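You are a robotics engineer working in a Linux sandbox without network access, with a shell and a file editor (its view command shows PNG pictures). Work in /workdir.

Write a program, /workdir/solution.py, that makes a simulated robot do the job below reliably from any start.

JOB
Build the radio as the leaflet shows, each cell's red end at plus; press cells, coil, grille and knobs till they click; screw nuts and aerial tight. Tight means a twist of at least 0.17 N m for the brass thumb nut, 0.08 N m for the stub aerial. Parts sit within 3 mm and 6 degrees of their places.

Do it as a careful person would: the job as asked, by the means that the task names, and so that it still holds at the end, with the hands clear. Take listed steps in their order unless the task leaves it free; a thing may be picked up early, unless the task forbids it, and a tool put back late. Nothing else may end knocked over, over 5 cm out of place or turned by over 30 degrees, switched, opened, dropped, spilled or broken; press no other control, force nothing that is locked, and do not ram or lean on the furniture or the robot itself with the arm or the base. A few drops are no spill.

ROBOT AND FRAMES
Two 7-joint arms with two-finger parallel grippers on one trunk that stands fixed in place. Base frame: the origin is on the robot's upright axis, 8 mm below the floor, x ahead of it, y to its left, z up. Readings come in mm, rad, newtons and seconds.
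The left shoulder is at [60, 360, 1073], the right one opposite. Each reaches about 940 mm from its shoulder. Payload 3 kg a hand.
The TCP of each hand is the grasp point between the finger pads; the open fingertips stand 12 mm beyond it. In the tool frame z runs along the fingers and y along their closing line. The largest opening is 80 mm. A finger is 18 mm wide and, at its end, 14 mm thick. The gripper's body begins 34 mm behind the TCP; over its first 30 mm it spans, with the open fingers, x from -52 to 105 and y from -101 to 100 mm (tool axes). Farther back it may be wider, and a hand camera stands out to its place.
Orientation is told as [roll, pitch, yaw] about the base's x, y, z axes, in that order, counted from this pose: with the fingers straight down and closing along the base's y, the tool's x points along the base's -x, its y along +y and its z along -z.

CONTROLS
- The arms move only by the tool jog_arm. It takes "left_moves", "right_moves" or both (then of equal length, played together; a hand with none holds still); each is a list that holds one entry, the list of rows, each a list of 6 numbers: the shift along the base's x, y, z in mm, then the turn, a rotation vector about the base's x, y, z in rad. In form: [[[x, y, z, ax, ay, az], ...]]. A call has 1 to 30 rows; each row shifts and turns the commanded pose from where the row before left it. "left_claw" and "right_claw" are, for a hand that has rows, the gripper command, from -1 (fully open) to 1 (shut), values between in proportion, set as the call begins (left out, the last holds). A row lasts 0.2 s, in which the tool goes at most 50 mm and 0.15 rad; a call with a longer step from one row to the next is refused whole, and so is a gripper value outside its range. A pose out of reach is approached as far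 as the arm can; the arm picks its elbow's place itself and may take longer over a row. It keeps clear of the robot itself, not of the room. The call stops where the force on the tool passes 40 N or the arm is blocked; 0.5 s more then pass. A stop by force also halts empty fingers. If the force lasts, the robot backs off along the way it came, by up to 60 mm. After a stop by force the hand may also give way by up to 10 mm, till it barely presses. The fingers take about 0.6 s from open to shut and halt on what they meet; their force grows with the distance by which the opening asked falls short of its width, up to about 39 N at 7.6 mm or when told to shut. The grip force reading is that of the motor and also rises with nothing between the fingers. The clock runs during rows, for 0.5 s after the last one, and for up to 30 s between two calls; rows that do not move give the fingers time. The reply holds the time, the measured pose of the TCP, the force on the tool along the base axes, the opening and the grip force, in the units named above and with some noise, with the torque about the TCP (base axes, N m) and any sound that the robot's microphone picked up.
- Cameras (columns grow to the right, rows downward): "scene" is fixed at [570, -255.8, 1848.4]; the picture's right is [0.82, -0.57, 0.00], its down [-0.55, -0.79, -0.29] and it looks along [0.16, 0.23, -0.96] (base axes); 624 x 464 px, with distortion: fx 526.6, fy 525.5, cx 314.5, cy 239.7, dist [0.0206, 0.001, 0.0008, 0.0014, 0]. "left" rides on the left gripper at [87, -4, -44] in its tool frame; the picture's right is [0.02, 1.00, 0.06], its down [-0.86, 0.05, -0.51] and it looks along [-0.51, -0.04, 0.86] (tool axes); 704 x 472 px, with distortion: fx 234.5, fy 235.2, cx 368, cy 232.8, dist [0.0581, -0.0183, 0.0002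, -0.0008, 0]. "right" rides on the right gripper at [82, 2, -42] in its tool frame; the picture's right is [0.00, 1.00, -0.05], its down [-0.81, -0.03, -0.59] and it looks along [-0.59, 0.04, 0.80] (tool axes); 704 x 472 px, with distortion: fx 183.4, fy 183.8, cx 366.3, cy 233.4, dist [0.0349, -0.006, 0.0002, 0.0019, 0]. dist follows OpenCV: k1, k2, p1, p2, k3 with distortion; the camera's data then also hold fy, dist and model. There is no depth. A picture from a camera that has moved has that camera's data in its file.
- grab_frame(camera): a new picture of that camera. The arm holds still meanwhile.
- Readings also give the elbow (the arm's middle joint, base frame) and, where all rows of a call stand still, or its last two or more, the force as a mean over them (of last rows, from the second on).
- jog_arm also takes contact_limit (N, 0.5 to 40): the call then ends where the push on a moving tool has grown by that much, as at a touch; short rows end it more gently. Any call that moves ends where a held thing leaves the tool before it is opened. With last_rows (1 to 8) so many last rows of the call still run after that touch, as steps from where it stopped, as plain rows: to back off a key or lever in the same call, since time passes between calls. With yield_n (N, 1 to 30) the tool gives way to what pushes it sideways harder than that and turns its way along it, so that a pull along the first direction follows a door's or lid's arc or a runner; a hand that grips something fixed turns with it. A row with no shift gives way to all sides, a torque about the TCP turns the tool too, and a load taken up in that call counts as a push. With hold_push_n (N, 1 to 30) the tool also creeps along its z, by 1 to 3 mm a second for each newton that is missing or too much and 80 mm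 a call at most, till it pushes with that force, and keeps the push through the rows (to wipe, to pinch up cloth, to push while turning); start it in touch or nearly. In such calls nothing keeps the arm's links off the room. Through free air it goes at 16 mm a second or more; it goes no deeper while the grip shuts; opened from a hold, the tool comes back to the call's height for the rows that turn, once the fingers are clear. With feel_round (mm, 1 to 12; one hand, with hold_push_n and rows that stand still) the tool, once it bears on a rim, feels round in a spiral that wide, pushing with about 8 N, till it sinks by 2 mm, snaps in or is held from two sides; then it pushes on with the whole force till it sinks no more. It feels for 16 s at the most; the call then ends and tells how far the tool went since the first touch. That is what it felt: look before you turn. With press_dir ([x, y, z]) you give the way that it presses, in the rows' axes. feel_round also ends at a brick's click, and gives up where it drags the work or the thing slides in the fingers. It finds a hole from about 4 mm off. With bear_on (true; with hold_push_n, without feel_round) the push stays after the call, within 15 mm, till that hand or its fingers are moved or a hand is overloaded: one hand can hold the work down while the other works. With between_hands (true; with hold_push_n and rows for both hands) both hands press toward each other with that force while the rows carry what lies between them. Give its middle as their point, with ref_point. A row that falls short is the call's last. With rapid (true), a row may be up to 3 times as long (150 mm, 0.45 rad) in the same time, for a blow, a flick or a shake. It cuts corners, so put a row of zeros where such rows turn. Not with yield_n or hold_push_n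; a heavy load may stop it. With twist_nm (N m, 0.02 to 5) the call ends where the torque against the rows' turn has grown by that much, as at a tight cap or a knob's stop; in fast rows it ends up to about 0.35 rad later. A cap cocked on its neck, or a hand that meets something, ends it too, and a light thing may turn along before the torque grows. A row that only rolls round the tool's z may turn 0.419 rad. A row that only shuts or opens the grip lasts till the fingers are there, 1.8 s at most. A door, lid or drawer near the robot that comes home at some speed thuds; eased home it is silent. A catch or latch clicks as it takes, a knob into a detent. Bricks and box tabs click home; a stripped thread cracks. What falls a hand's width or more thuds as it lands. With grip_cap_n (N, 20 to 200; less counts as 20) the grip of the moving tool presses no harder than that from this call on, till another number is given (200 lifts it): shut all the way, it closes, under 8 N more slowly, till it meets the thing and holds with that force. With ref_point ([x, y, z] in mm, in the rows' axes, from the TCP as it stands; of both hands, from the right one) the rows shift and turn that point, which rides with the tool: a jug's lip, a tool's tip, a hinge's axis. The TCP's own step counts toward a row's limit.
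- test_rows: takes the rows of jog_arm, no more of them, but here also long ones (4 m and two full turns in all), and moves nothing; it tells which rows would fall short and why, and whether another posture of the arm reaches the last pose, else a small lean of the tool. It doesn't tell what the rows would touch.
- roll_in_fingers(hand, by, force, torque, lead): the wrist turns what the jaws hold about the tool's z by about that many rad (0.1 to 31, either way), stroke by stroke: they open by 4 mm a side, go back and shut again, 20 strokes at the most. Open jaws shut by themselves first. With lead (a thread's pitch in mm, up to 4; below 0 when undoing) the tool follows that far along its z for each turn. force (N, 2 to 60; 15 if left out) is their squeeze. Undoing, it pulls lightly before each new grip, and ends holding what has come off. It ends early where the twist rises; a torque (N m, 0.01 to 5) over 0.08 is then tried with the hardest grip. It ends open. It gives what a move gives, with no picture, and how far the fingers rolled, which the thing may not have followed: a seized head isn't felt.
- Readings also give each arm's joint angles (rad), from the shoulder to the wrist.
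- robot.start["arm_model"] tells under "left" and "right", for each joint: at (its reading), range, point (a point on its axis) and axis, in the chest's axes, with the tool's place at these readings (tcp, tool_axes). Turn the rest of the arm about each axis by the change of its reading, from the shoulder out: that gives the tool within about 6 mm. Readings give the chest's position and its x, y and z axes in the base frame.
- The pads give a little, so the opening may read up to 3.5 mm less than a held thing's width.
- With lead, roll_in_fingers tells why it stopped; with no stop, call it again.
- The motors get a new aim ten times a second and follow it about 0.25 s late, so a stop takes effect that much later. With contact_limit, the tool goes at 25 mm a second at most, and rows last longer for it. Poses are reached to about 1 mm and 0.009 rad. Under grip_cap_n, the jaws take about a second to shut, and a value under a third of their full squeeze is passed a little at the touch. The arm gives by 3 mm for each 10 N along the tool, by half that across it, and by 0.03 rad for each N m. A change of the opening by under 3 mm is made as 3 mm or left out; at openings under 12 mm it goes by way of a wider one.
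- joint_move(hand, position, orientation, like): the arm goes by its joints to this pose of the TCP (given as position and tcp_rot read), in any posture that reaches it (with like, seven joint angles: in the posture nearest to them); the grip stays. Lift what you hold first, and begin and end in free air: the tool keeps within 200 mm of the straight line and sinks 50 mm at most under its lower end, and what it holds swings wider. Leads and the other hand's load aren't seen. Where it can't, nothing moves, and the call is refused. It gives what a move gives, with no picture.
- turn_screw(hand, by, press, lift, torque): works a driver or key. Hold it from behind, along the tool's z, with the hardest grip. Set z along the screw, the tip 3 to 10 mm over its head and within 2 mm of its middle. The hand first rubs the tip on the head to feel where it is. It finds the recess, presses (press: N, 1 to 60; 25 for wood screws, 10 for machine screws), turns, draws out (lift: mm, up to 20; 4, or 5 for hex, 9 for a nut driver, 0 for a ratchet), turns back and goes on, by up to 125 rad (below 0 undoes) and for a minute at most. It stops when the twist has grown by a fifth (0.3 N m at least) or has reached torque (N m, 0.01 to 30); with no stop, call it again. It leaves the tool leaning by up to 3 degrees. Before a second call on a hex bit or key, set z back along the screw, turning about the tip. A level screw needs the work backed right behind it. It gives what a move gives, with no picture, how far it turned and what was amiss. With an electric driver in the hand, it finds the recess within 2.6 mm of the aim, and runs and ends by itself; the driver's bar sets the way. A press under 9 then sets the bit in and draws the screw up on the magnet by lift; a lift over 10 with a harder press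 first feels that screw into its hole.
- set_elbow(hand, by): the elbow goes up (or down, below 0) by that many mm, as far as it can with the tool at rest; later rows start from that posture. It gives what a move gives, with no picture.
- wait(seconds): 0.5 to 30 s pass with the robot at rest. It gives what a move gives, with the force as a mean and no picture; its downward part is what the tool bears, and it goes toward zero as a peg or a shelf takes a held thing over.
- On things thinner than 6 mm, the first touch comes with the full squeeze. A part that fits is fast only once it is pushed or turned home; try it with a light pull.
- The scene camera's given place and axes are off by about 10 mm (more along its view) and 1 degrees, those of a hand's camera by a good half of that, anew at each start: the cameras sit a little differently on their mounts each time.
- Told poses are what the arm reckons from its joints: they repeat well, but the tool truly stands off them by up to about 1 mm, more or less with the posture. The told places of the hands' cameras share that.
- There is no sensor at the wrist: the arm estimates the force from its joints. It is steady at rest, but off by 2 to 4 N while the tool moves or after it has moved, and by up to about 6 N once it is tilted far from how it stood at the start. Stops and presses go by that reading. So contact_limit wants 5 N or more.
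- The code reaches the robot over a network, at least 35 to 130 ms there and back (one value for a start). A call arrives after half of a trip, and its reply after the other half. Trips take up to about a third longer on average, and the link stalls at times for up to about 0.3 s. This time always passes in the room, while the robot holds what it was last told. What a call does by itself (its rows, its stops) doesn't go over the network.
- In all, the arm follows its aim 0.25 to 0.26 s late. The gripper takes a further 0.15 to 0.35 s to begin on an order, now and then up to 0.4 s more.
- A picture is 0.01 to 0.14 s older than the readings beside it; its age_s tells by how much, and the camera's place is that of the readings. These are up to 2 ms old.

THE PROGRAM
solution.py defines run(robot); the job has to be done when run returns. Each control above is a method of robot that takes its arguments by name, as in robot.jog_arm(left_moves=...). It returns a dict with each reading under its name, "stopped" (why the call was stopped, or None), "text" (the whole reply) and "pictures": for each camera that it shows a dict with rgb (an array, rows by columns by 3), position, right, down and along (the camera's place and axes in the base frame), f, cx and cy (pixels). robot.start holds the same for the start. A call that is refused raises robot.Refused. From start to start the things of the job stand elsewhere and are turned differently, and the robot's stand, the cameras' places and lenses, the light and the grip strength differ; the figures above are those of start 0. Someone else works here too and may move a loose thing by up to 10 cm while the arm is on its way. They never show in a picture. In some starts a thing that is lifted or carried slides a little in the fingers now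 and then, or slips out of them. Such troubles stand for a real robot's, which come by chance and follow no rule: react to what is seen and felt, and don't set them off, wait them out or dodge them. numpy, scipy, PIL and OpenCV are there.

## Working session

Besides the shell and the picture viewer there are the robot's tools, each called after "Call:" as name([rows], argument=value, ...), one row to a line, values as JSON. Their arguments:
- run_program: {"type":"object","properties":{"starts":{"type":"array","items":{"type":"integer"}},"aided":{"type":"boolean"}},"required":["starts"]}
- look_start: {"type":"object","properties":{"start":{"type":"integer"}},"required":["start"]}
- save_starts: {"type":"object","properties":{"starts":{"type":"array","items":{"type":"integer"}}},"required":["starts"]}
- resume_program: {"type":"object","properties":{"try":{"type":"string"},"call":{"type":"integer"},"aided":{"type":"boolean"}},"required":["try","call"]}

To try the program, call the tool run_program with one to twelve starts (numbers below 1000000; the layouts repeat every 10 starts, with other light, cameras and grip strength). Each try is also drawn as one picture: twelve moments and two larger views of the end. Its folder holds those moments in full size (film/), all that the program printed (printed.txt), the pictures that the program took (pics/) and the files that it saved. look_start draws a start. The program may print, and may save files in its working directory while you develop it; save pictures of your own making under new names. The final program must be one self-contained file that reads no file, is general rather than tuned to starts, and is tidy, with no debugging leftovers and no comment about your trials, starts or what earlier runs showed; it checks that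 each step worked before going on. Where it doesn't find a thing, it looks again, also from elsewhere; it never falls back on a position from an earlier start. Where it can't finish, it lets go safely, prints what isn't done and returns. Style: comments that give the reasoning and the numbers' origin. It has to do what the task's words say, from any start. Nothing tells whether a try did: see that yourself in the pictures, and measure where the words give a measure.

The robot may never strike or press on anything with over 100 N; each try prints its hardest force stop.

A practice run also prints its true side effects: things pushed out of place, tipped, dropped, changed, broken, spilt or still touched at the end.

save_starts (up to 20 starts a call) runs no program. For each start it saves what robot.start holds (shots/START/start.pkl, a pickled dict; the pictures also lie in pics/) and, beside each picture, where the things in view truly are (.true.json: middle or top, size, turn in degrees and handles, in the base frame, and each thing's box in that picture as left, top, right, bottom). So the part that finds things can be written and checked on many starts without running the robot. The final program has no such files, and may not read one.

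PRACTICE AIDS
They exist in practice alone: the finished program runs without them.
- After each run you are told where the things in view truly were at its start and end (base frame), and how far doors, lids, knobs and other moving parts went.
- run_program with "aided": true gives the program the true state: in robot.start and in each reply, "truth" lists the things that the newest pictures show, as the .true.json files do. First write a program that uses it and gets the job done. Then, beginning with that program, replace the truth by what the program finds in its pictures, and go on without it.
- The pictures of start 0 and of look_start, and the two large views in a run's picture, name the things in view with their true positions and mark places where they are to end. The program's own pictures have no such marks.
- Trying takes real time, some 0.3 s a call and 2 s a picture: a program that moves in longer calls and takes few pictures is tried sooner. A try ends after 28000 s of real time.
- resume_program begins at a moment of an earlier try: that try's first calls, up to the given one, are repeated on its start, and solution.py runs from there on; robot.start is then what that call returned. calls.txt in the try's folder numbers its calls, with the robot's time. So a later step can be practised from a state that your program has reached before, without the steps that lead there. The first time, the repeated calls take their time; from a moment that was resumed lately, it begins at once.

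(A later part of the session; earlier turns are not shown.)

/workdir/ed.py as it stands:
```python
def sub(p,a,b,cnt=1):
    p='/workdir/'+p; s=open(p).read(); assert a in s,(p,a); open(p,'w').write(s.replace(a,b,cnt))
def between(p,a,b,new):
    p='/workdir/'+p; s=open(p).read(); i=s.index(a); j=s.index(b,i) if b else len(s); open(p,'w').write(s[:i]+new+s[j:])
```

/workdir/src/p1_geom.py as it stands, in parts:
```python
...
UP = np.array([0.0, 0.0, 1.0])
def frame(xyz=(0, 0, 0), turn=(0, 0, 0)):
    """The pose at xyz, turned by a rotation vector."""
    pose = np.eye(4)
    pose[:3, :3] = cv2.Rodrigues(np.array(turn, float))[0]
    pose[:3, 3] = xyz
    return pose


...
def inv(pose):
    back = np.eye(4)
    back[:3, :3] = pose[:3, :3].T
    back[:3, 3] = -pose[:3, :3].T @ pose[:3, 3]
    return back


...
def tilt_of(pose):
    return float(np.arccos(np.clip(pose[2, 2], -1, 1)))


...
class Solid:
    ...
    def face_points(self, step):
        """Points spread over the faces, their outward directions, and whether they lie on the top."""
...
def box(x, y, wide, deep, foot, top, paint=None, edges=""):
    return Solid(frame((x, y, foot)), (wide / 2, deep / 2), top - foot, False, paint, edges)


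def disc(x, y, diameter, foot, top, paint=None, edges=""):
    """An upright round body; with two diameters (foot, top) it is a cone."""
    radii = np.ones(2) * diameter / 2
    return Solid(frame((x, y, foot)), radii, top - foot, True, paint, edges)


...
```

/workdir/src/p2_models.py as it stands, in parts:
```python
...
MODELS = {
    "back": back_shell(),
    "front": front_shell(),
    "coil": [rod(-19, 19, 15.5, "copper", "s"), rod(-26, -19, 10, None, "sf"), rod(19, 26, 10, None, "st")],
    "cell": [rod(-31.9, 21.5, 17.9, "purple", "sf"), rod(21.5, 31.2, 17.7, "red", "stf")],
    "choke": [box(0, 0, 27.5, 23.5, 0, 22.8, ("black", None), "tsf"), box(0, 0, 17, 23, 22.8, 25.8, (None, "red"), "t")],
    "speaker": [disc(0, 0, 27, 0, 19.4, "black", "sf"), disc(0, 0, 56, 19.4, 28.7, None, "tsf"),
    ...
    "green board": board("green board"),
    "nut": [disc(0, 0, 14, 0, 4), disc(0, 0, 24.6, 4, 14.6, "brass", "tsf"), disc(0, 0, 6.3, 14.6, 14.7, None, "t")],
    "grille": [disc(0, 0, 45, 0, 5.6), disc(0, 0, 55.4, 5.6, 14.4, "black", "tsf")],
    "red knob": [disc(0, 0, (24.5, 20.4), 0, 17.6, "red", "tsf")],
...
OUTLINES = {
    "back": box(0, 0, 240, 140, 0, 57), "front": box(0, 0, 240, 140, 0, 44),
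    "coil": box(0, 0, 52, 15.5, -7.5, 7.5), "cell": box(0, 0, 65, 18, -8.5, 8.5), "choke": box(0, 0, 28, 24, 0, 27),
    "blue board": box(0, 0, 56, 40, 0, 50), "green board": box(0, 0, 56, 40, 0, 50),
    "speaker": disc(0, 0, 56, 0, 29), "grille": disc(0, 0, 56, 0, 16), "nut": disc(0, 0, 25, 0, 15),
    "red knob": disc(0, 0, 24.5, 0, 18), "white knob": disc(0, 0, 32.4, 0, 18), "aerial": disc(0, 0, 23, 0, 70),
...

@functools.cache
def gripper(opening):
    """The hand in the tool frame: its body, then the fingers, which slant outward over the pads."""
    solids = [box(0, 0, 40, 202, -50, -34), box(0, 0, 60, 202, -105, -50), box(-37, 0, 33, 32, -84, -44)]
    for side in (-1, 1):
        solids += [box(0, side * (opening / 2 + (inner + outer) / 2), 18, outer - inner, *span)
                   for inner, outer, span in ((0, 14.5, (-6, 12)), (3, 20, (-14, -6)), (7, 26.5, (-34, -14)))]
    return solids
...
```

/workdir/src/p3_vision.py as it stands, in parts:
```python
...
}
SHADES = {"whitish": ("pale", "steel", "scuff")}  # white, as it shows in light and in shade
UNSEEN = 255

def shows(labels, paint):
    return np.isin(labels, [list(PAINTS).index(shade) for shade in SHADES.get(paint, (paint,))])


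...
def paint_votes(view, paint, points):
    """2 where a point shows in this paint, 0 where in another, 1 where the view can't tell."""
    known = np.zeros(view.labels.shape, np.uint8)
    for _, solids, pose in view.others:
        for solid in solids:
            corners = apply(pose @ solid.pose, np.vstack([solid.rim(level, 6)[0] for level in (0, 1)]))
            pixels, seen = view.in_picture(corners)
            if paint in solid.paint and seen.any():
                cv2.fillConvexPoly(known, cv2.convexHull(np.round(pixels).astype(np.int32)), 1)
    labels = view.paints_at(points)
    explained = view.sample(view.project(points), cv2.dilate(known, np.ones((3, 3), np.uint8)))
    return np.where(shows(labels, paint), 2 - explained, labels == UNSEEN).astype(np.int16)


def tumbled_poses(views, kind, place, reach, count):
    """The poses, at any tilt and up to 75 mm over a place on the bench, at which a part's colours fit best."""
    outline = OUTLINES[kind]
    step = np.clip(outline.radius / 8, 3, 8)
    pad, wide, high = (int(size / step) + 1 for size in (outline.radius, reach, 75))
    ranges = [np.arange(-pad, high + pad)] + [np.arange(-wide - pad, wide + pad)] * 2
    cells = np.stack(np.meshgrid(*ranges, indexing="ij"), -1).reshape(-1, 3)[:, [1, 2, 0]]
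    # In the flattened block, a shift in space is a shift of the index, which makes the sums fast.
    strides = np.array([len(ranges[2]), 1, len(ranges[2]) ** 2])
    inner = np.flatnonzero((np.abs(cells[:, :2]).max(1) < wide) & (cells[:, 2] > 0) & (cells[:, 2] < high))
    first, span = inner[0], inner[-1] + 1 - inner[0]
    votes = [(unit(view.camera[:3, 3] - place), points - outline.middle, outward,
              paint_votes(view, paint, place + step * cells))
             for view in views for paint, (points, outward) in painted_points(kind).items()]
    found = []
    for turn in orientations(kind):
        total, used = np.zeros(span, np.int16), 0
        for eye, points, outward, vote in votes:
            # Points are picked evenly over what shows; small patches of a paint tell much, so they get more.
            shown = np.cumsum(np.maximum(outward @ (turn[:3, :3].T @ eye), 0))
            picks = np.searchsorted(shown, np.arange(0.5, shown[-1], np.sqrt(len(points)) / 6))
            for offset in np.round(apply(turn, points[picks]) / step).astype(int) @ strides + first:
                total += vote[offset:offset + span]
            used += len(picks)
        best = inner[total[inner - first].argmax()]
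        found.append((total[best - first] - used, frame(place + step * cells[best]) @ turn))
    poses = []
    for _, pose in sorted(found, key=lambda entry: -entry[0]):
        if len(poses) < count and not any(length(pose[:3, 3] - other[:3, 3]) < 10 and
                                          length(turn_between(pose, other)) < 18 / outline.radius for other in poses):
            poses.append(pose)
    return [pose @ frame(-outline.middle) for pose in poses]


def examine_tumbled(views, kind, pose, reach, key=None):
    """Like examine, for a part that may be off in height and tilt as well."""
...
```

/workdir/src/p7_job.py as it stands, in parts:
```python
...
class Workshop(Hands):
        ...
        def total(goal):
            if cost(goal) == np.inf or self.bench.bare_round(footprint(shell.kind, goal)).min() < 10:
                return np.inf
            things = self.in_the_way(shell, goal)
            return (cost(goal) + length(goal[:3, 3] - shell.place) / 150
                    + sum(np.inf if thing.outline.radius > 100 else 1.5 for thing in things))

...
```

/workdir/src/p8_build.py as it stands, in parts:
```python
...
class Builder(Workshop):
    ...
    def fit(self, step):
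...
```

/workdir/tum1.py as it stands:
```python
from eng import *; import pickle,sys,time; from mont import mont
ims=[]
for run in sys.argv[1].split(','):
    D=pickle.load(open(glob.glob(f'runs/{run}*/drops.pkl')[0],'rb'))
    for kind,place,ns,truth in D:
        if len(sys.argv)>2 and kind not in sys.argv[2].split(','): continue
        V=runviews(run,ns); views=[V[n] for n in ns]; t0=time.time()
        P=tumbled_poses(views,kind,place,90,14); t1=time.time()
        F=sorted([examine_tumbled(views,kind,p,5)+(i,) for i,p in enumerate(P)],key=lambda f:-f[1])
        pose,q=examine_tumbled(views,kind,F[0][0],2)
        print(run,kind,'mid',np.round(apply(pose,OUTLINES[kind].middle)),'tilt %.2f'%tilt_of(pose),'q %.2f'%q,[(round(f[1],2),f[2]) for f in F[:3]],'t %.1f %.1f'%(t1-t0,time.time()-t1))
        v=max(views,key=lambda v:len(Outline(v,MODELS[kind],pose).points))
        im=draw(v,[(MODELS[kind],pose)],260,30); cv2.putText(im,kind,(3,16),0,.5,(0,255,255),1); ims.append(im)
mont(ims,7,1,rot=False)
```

View /workdir/v/a.png

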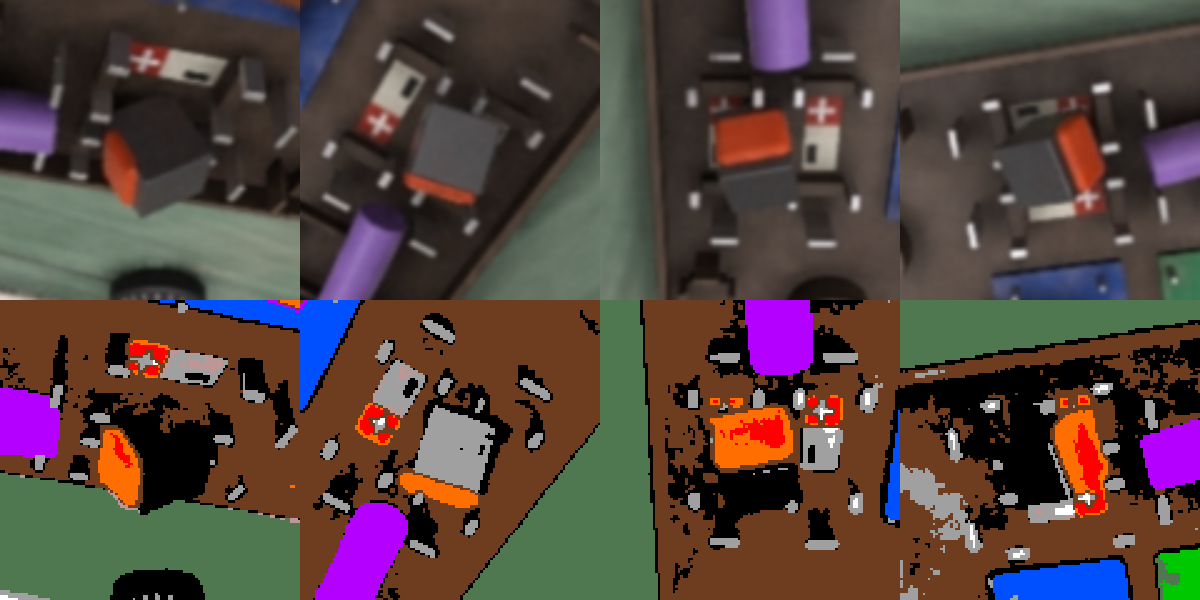

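```bash
cd /workdir && python3 - <<'E'
from ed import *
P='src/p3_vision.py'
sub(P,'''SHADES = {"whitish": ("pale", "steel", "scuff")}  # white, as it shows in light and in shade
''','''# Colours that pass for one paint in the light and for another in the shade.
SHADES = {"whitish": ("pale", "steel", "scuff"), "grey": ("steel", "black"), "orange": ("red", "copper")}
''')
sub('src/p2_models.py','("black", None), "tsf"), box(0, 0, 17, 23, 22.8, 25.8, (None, "red"), "t")','("grey", None), "tsf"), box(0, 0, 17, 23, 22.8, 25.8, (None, "orange"), "t")')
sub('src/p2_models.py','[disc(0, 0, 14, 0, 4), ','[disc(0, 0, 14, 0, 4, "brass", "f"), ')
sub('src/p2_models.py','[disc(0, 0, 45, 0, 5.6), ','[disc(0, 0, 45, 0, 5.6, "black", "f"), ')
sub(P,'''        best = inner[total[inner - first].argmax()]
''','''        above = inner[cells[inner, 2] >= np.floor(-(skin @ turn[2, :3]).min() / step)]  # none of it is in the bench
        best = above[total[above - first].argmax()]
''')
sub(P,"    found = []\n    for turn in orientations","    found, skin = [], skin_of(kind) - outline.middle\n    for turn in orientations")
sub(P,"(outline.radius, reach, 75))","(outline.radius, reach, 85))")
sub(P,"up to 75 mm over","up to 85 mm over")
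sub('src/p5_bench.py','''@functools.cache
def skin_of(kind):
    return np.vstack([solid.face_points(3 if solid.radius < 60 else 5)[0] for solid in MODELS[kind]])


''','')
sub('src/p2_models.py','''@functools.cache
def gripper''','''@functools.cache
def skin_of(kind):
    return np.vstack([solid.face_points(3 if solid.radius < 60 else 5)[0] for solid in MODELS[kind]])


@functools.cache
def gripper''')
open('/workdir/'+P,'a').write('''

def best_tumbled(views, kind, poses):
    """The best fit from any of these poses, or from their look-alikes, and its quality."""
    def best(starts):
        fits = [examine_tumbled(views, kind, pose, 5) for pose in starts]
        # From a small height, a part seldom lands on its head.
        return max(fits, key=lambda fit: fit[1] * (1 - 0.06 * tilt_of(fit[0])))[0]

    middle = frame(OUTLINES[kind].middle)
    pose = best(poses) @ middle
    turns = np.vstack([np.zeros(3), np.pi * np.eye(3), np.pi / 2 * UP])
    return examine_tumbled(views, kind, best([pose @ frame(turn=turn) @ inv(middle) for turn in turns]), 2)
''')
sub('tum1.py','''        F=sorted([examine_tumbled(views,kind,p,5)+(i,) for i,p in enumerate(P)],key=lambda f:-f[1])
        pose,q=examine_tumbled(views,kind,F[0][0],2)
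''','''        pose,q=best_tumbled(views,kind,P)
''')
sub('tum1.py',",[(round(f[1],2),f[2]) for f in F[:3]]","")
sub('tum1.py',"    for kind,place,ns,truth in D:\n","    known=[]\n    for kind,place,ns,truth in D:\n")
sub('tum1.py',"t0=time.time()\n","t0=time.time()\n        for v in views: v.others+=known\n")
sub('tum1.py',"        v=max(","        if q>.45: known.append((object(),MODELS[kind],pose))\n        v=max(")
E
timeout 500 python3 -u tum1.py 021_start2,021_start4,021_start6
```

```text
021_start2 cell mid [669.  60. 750.] tilt 0.01 q 0.83 t 0.8 1.6
021_start2 choke mid [710. -59. 758.] tilt 2.01 q 0.78 t 2.7 2.9
021_start2 green board mid [612. -13. 774.] tilt 0.27 q 0.76 t 1.3 2.7
021_start2 blue board mid [621.  97. 772.] tilt 0.54 q 0.73 t 1.3 2.4
021_start2 nut mid [674.  16. 760.] tilt 0.98 q 0.48 t 0.5 1.1
021_start2 red knob mid [615. -78. 758.] tilt 0.36 q 0.76 t 0.6 1.2
021_start2 aerial mid [ 696. -158.  746.] tilt 1.68 q 0.77 t 0.3 1.8
021_start4 cell mid [695. -77. 746.] tilt 0.01 q 0.83 t 0.7 1.5
021_start4 choke mid [ 639. -144.  755.] tilt 0.01 q 0.76 t 2.7 3.3
021_start4 speaker mid [641.  19. 753.] tilt 0.09 q 0.87 t 0.4 1.6
021_start4 green board mid [ 685. -115.  783.] tilt 0.00 q 0.78 t 1.3 3.4
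021_start4 blue board mid [639. -47. 773.] tilt 0.38 q 0.76 t 1.3 3.2
021_start4 red knob mid [641. -18. 749.] tilt 0.20 q 0.59 t 0.6 0.8
021_start4 aerial mid [ 694. -188.  755.] tilt 1.62 q 0.79 t 0.4 1.3
021_start4 grille mid [582. -14. 749.] tilt 0.46 q 0.75 t 0.5 1.2
021_start6 coil mid [620. -19. 751.] tilt 0.01 q 0.81 t 0.5 2.0
021_start6 cell mid [707. -81. 756.] tilt 0.02 q 0.90 t 0.7 2.0
021_start6 choke mid [695. -19. 758.] tilt 1.10 q 0.71 t 2.7 2.8
021_start6 speaker mid [673.  64. 762.] tilt 0.54 q 0.89 t 0.4 3.0
021_start6 blue board mid [603.  64. 776.] tilt 0.48 q 0.82 t 1.3 3.2
021_start6 nut mid [612. -34. 753.] tilt 0.55 q 0.79 t 0.5 0.9
021_start6 red knob mid [664. -70. 751.] tilt 0.20 q 0.78 t 0.5 0.9
021_start6 white knob mid [488. 131. 826.] tilt 1.68 q 0.06 t 1.0 3.2
021_start6 aerial mid [ 709. -113.  757.] tilt 1.40 q 0.64 t 0.3 1.5
021_start6 grille mid [600.  31. 768.] tilt 0.89 q 0.33 t 0.5 2.2
```

View /workdir/v/a.png

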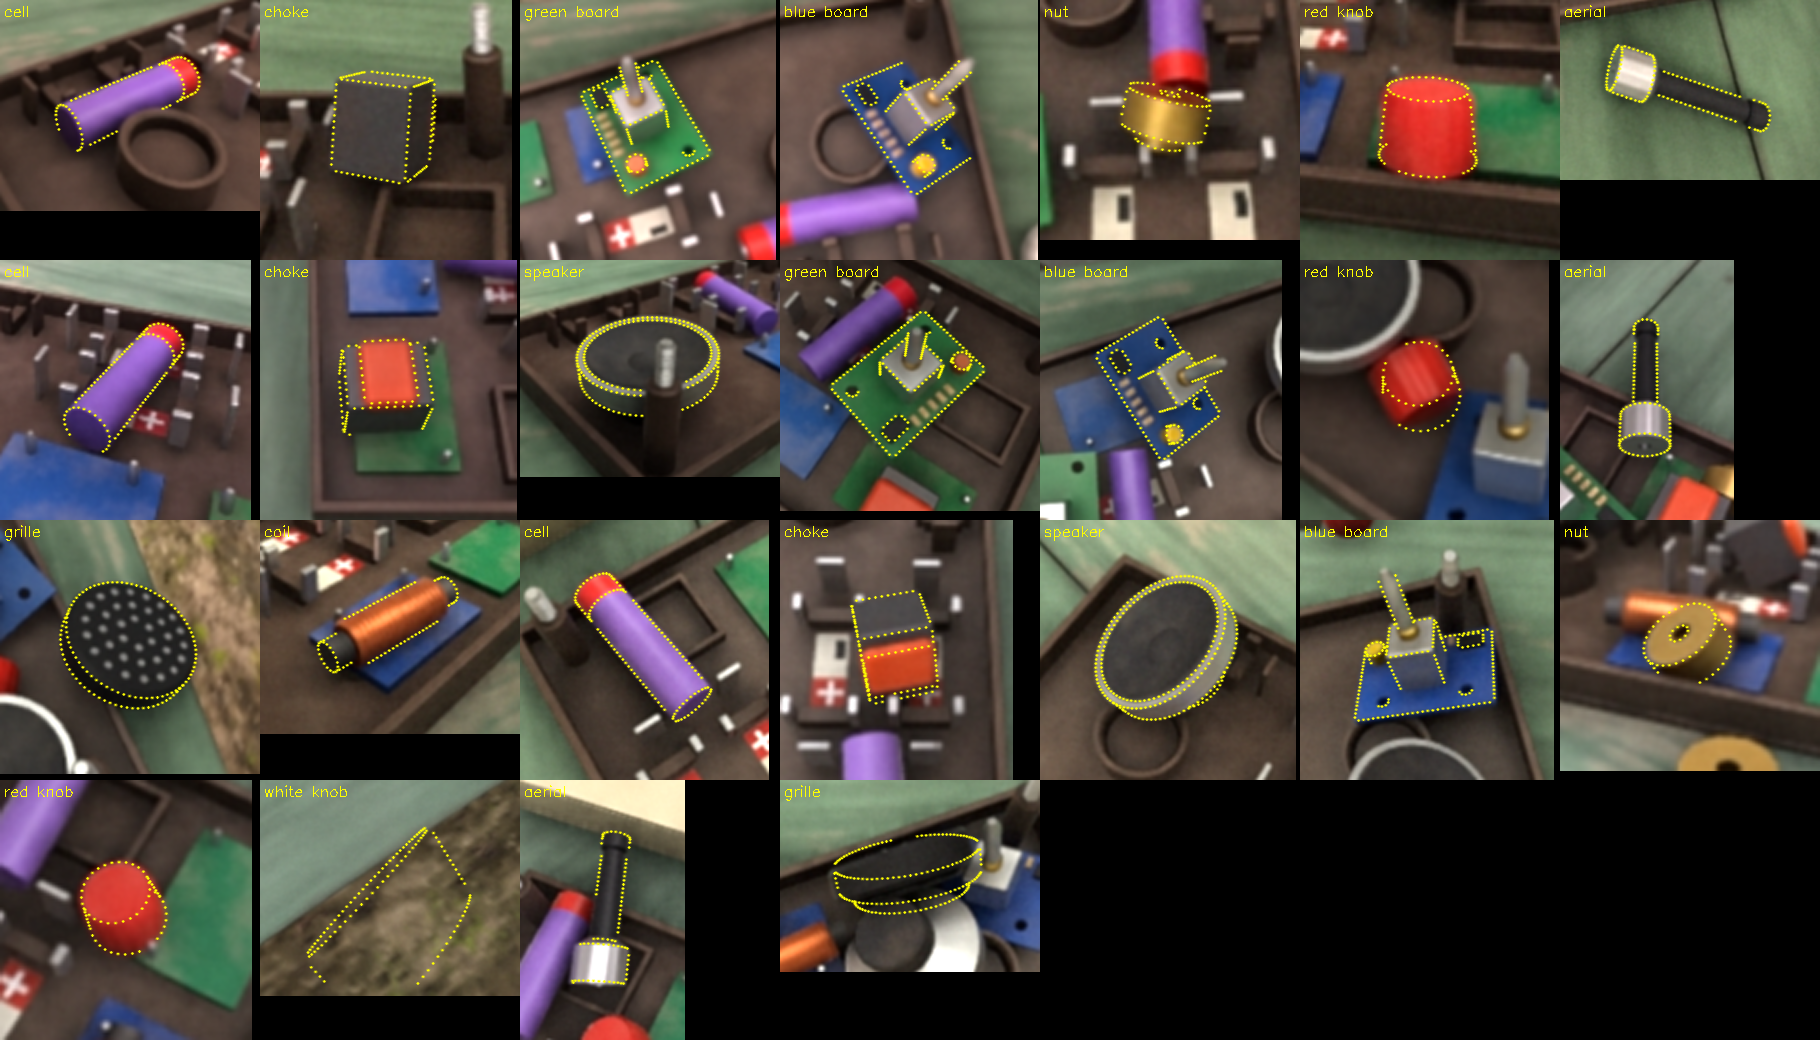

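```bash
cd /workdir && cp -r src src_ctx4 && python3 - <<'E'
from ed import *
P='src/p3_vision.py'
sub(P,'"""2 where a point shows in this paint, 0 where in another, 1 where the view can\'t tell."""','"""3 where a point shows in this paint (2 if a known thing accounts for it), 0 where in another, else 1."""')
sub(P,"shows(labels, paint), 2 - explained","shows(labels, paint), 3 - explained")
sub(P,"total[best - first] - used,","total[best - first] - 1.5 * used,")
sub(P,"< 18 / outline.radius for other in poses","< alike for other in poses")
sub(P,"    poses = []\n    for _, pose in sorted(found","    poses, alike = [], min(0.6, 18 / outline.radius)\n    for _, pose in sorted(found")
E
sed -i 's/place,90,14)/place,90,24)/' tum1.py; timeout 500 python3 -u tum1.py 021_start2,021_start4,021_start6 | cut -c10-
```

```text
2 cell mid [669.  60. 750.] tilt 0.01 q 0.83 t 0.8 2.5
2 choke mid [710. -59. 758.] tilt 2.01 q 0.78 t 2.8 4.5
2 green board mid [612. -13. 774.] tilt 0.27 q 0.76 t 1.4 4.1
2 blue board mid [621.  97. 772.] tilt 0.54 q 0.73 t 1.4 3.7
2 nut mid [674.  16. 760.] tilt 0.98 q 0.48 t 0.5 2.3
2 red knob mid [615. -77. 758.] tilt 0.36 q 0.76 t 0.5 2.5
2 aerial mid [ 696. -158.  746.] tilt 1.68 q 0.77 t 0.4 2.8
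4 cell mid [695. -77. 746.] tilt 0.01 q 0.83 t 0.7 2.4
4 choke mid [ 639. -144.  755.] tilt 0.01 q 0.76 t 2.9 5.1
4 speaker mid [641.  19. 753.] tilt 0.09 q 0.87 t 0.4 2.5
4 green board mid [ 685. -115.  783.] tilt 0.00 q 0.78 t 1.4 5.4
4 blue board mid [639. -47. 773.] tilt 0.38 q 0.76 t 1.4 5.4
4 red knob mid [641. -18. 749.] tilt 1.56 q 0.84 t 0.6 1.6
4 aerial mid [ 694. -188.  755.] tilt 1.62 q 0.79 t 0.4 2.0
4 grille mid [582. -14. 749.] tilt 0.46 q 0.75 t 0.5 2.0
6 coil mid [620. -19. 751.] tilt 0.01 q 0.81 t 0.6 3.5
6 cell mid [707. -81. 756.] tilt 0.02 q 0.90 t 0.7 3.1
6 choke mid [695. -19. 758.] tilt 1.10 q 0.71 t 2.7 4.0
6 speaker mid [673.  64. 762.] tilt 0.54 q 0.89 t 0.4 4.3
6 blue board mid [603.  64. 776.] tilt 0.48 q 0.82 t 1.3 5.2
6 nut mid [612. -34. 753.] tilt 0.55 q 0.80 t 0.5 2.0
6 red knob mid [664. -70. 751.] tilt 0.20 q 0.78 t 0.6 2.0
6 white knob mid [581. -35. 776.] tilt 1.76 q 0.20 t 1.1 4.9
6 aerial mid [ 709. -113.  757.] tilt 1.40 q 0.64 t 0.4 2.4
6 grille mid [598.  29. 765.] tilt 1.15 q 0.63 t 0.5 4.1
```

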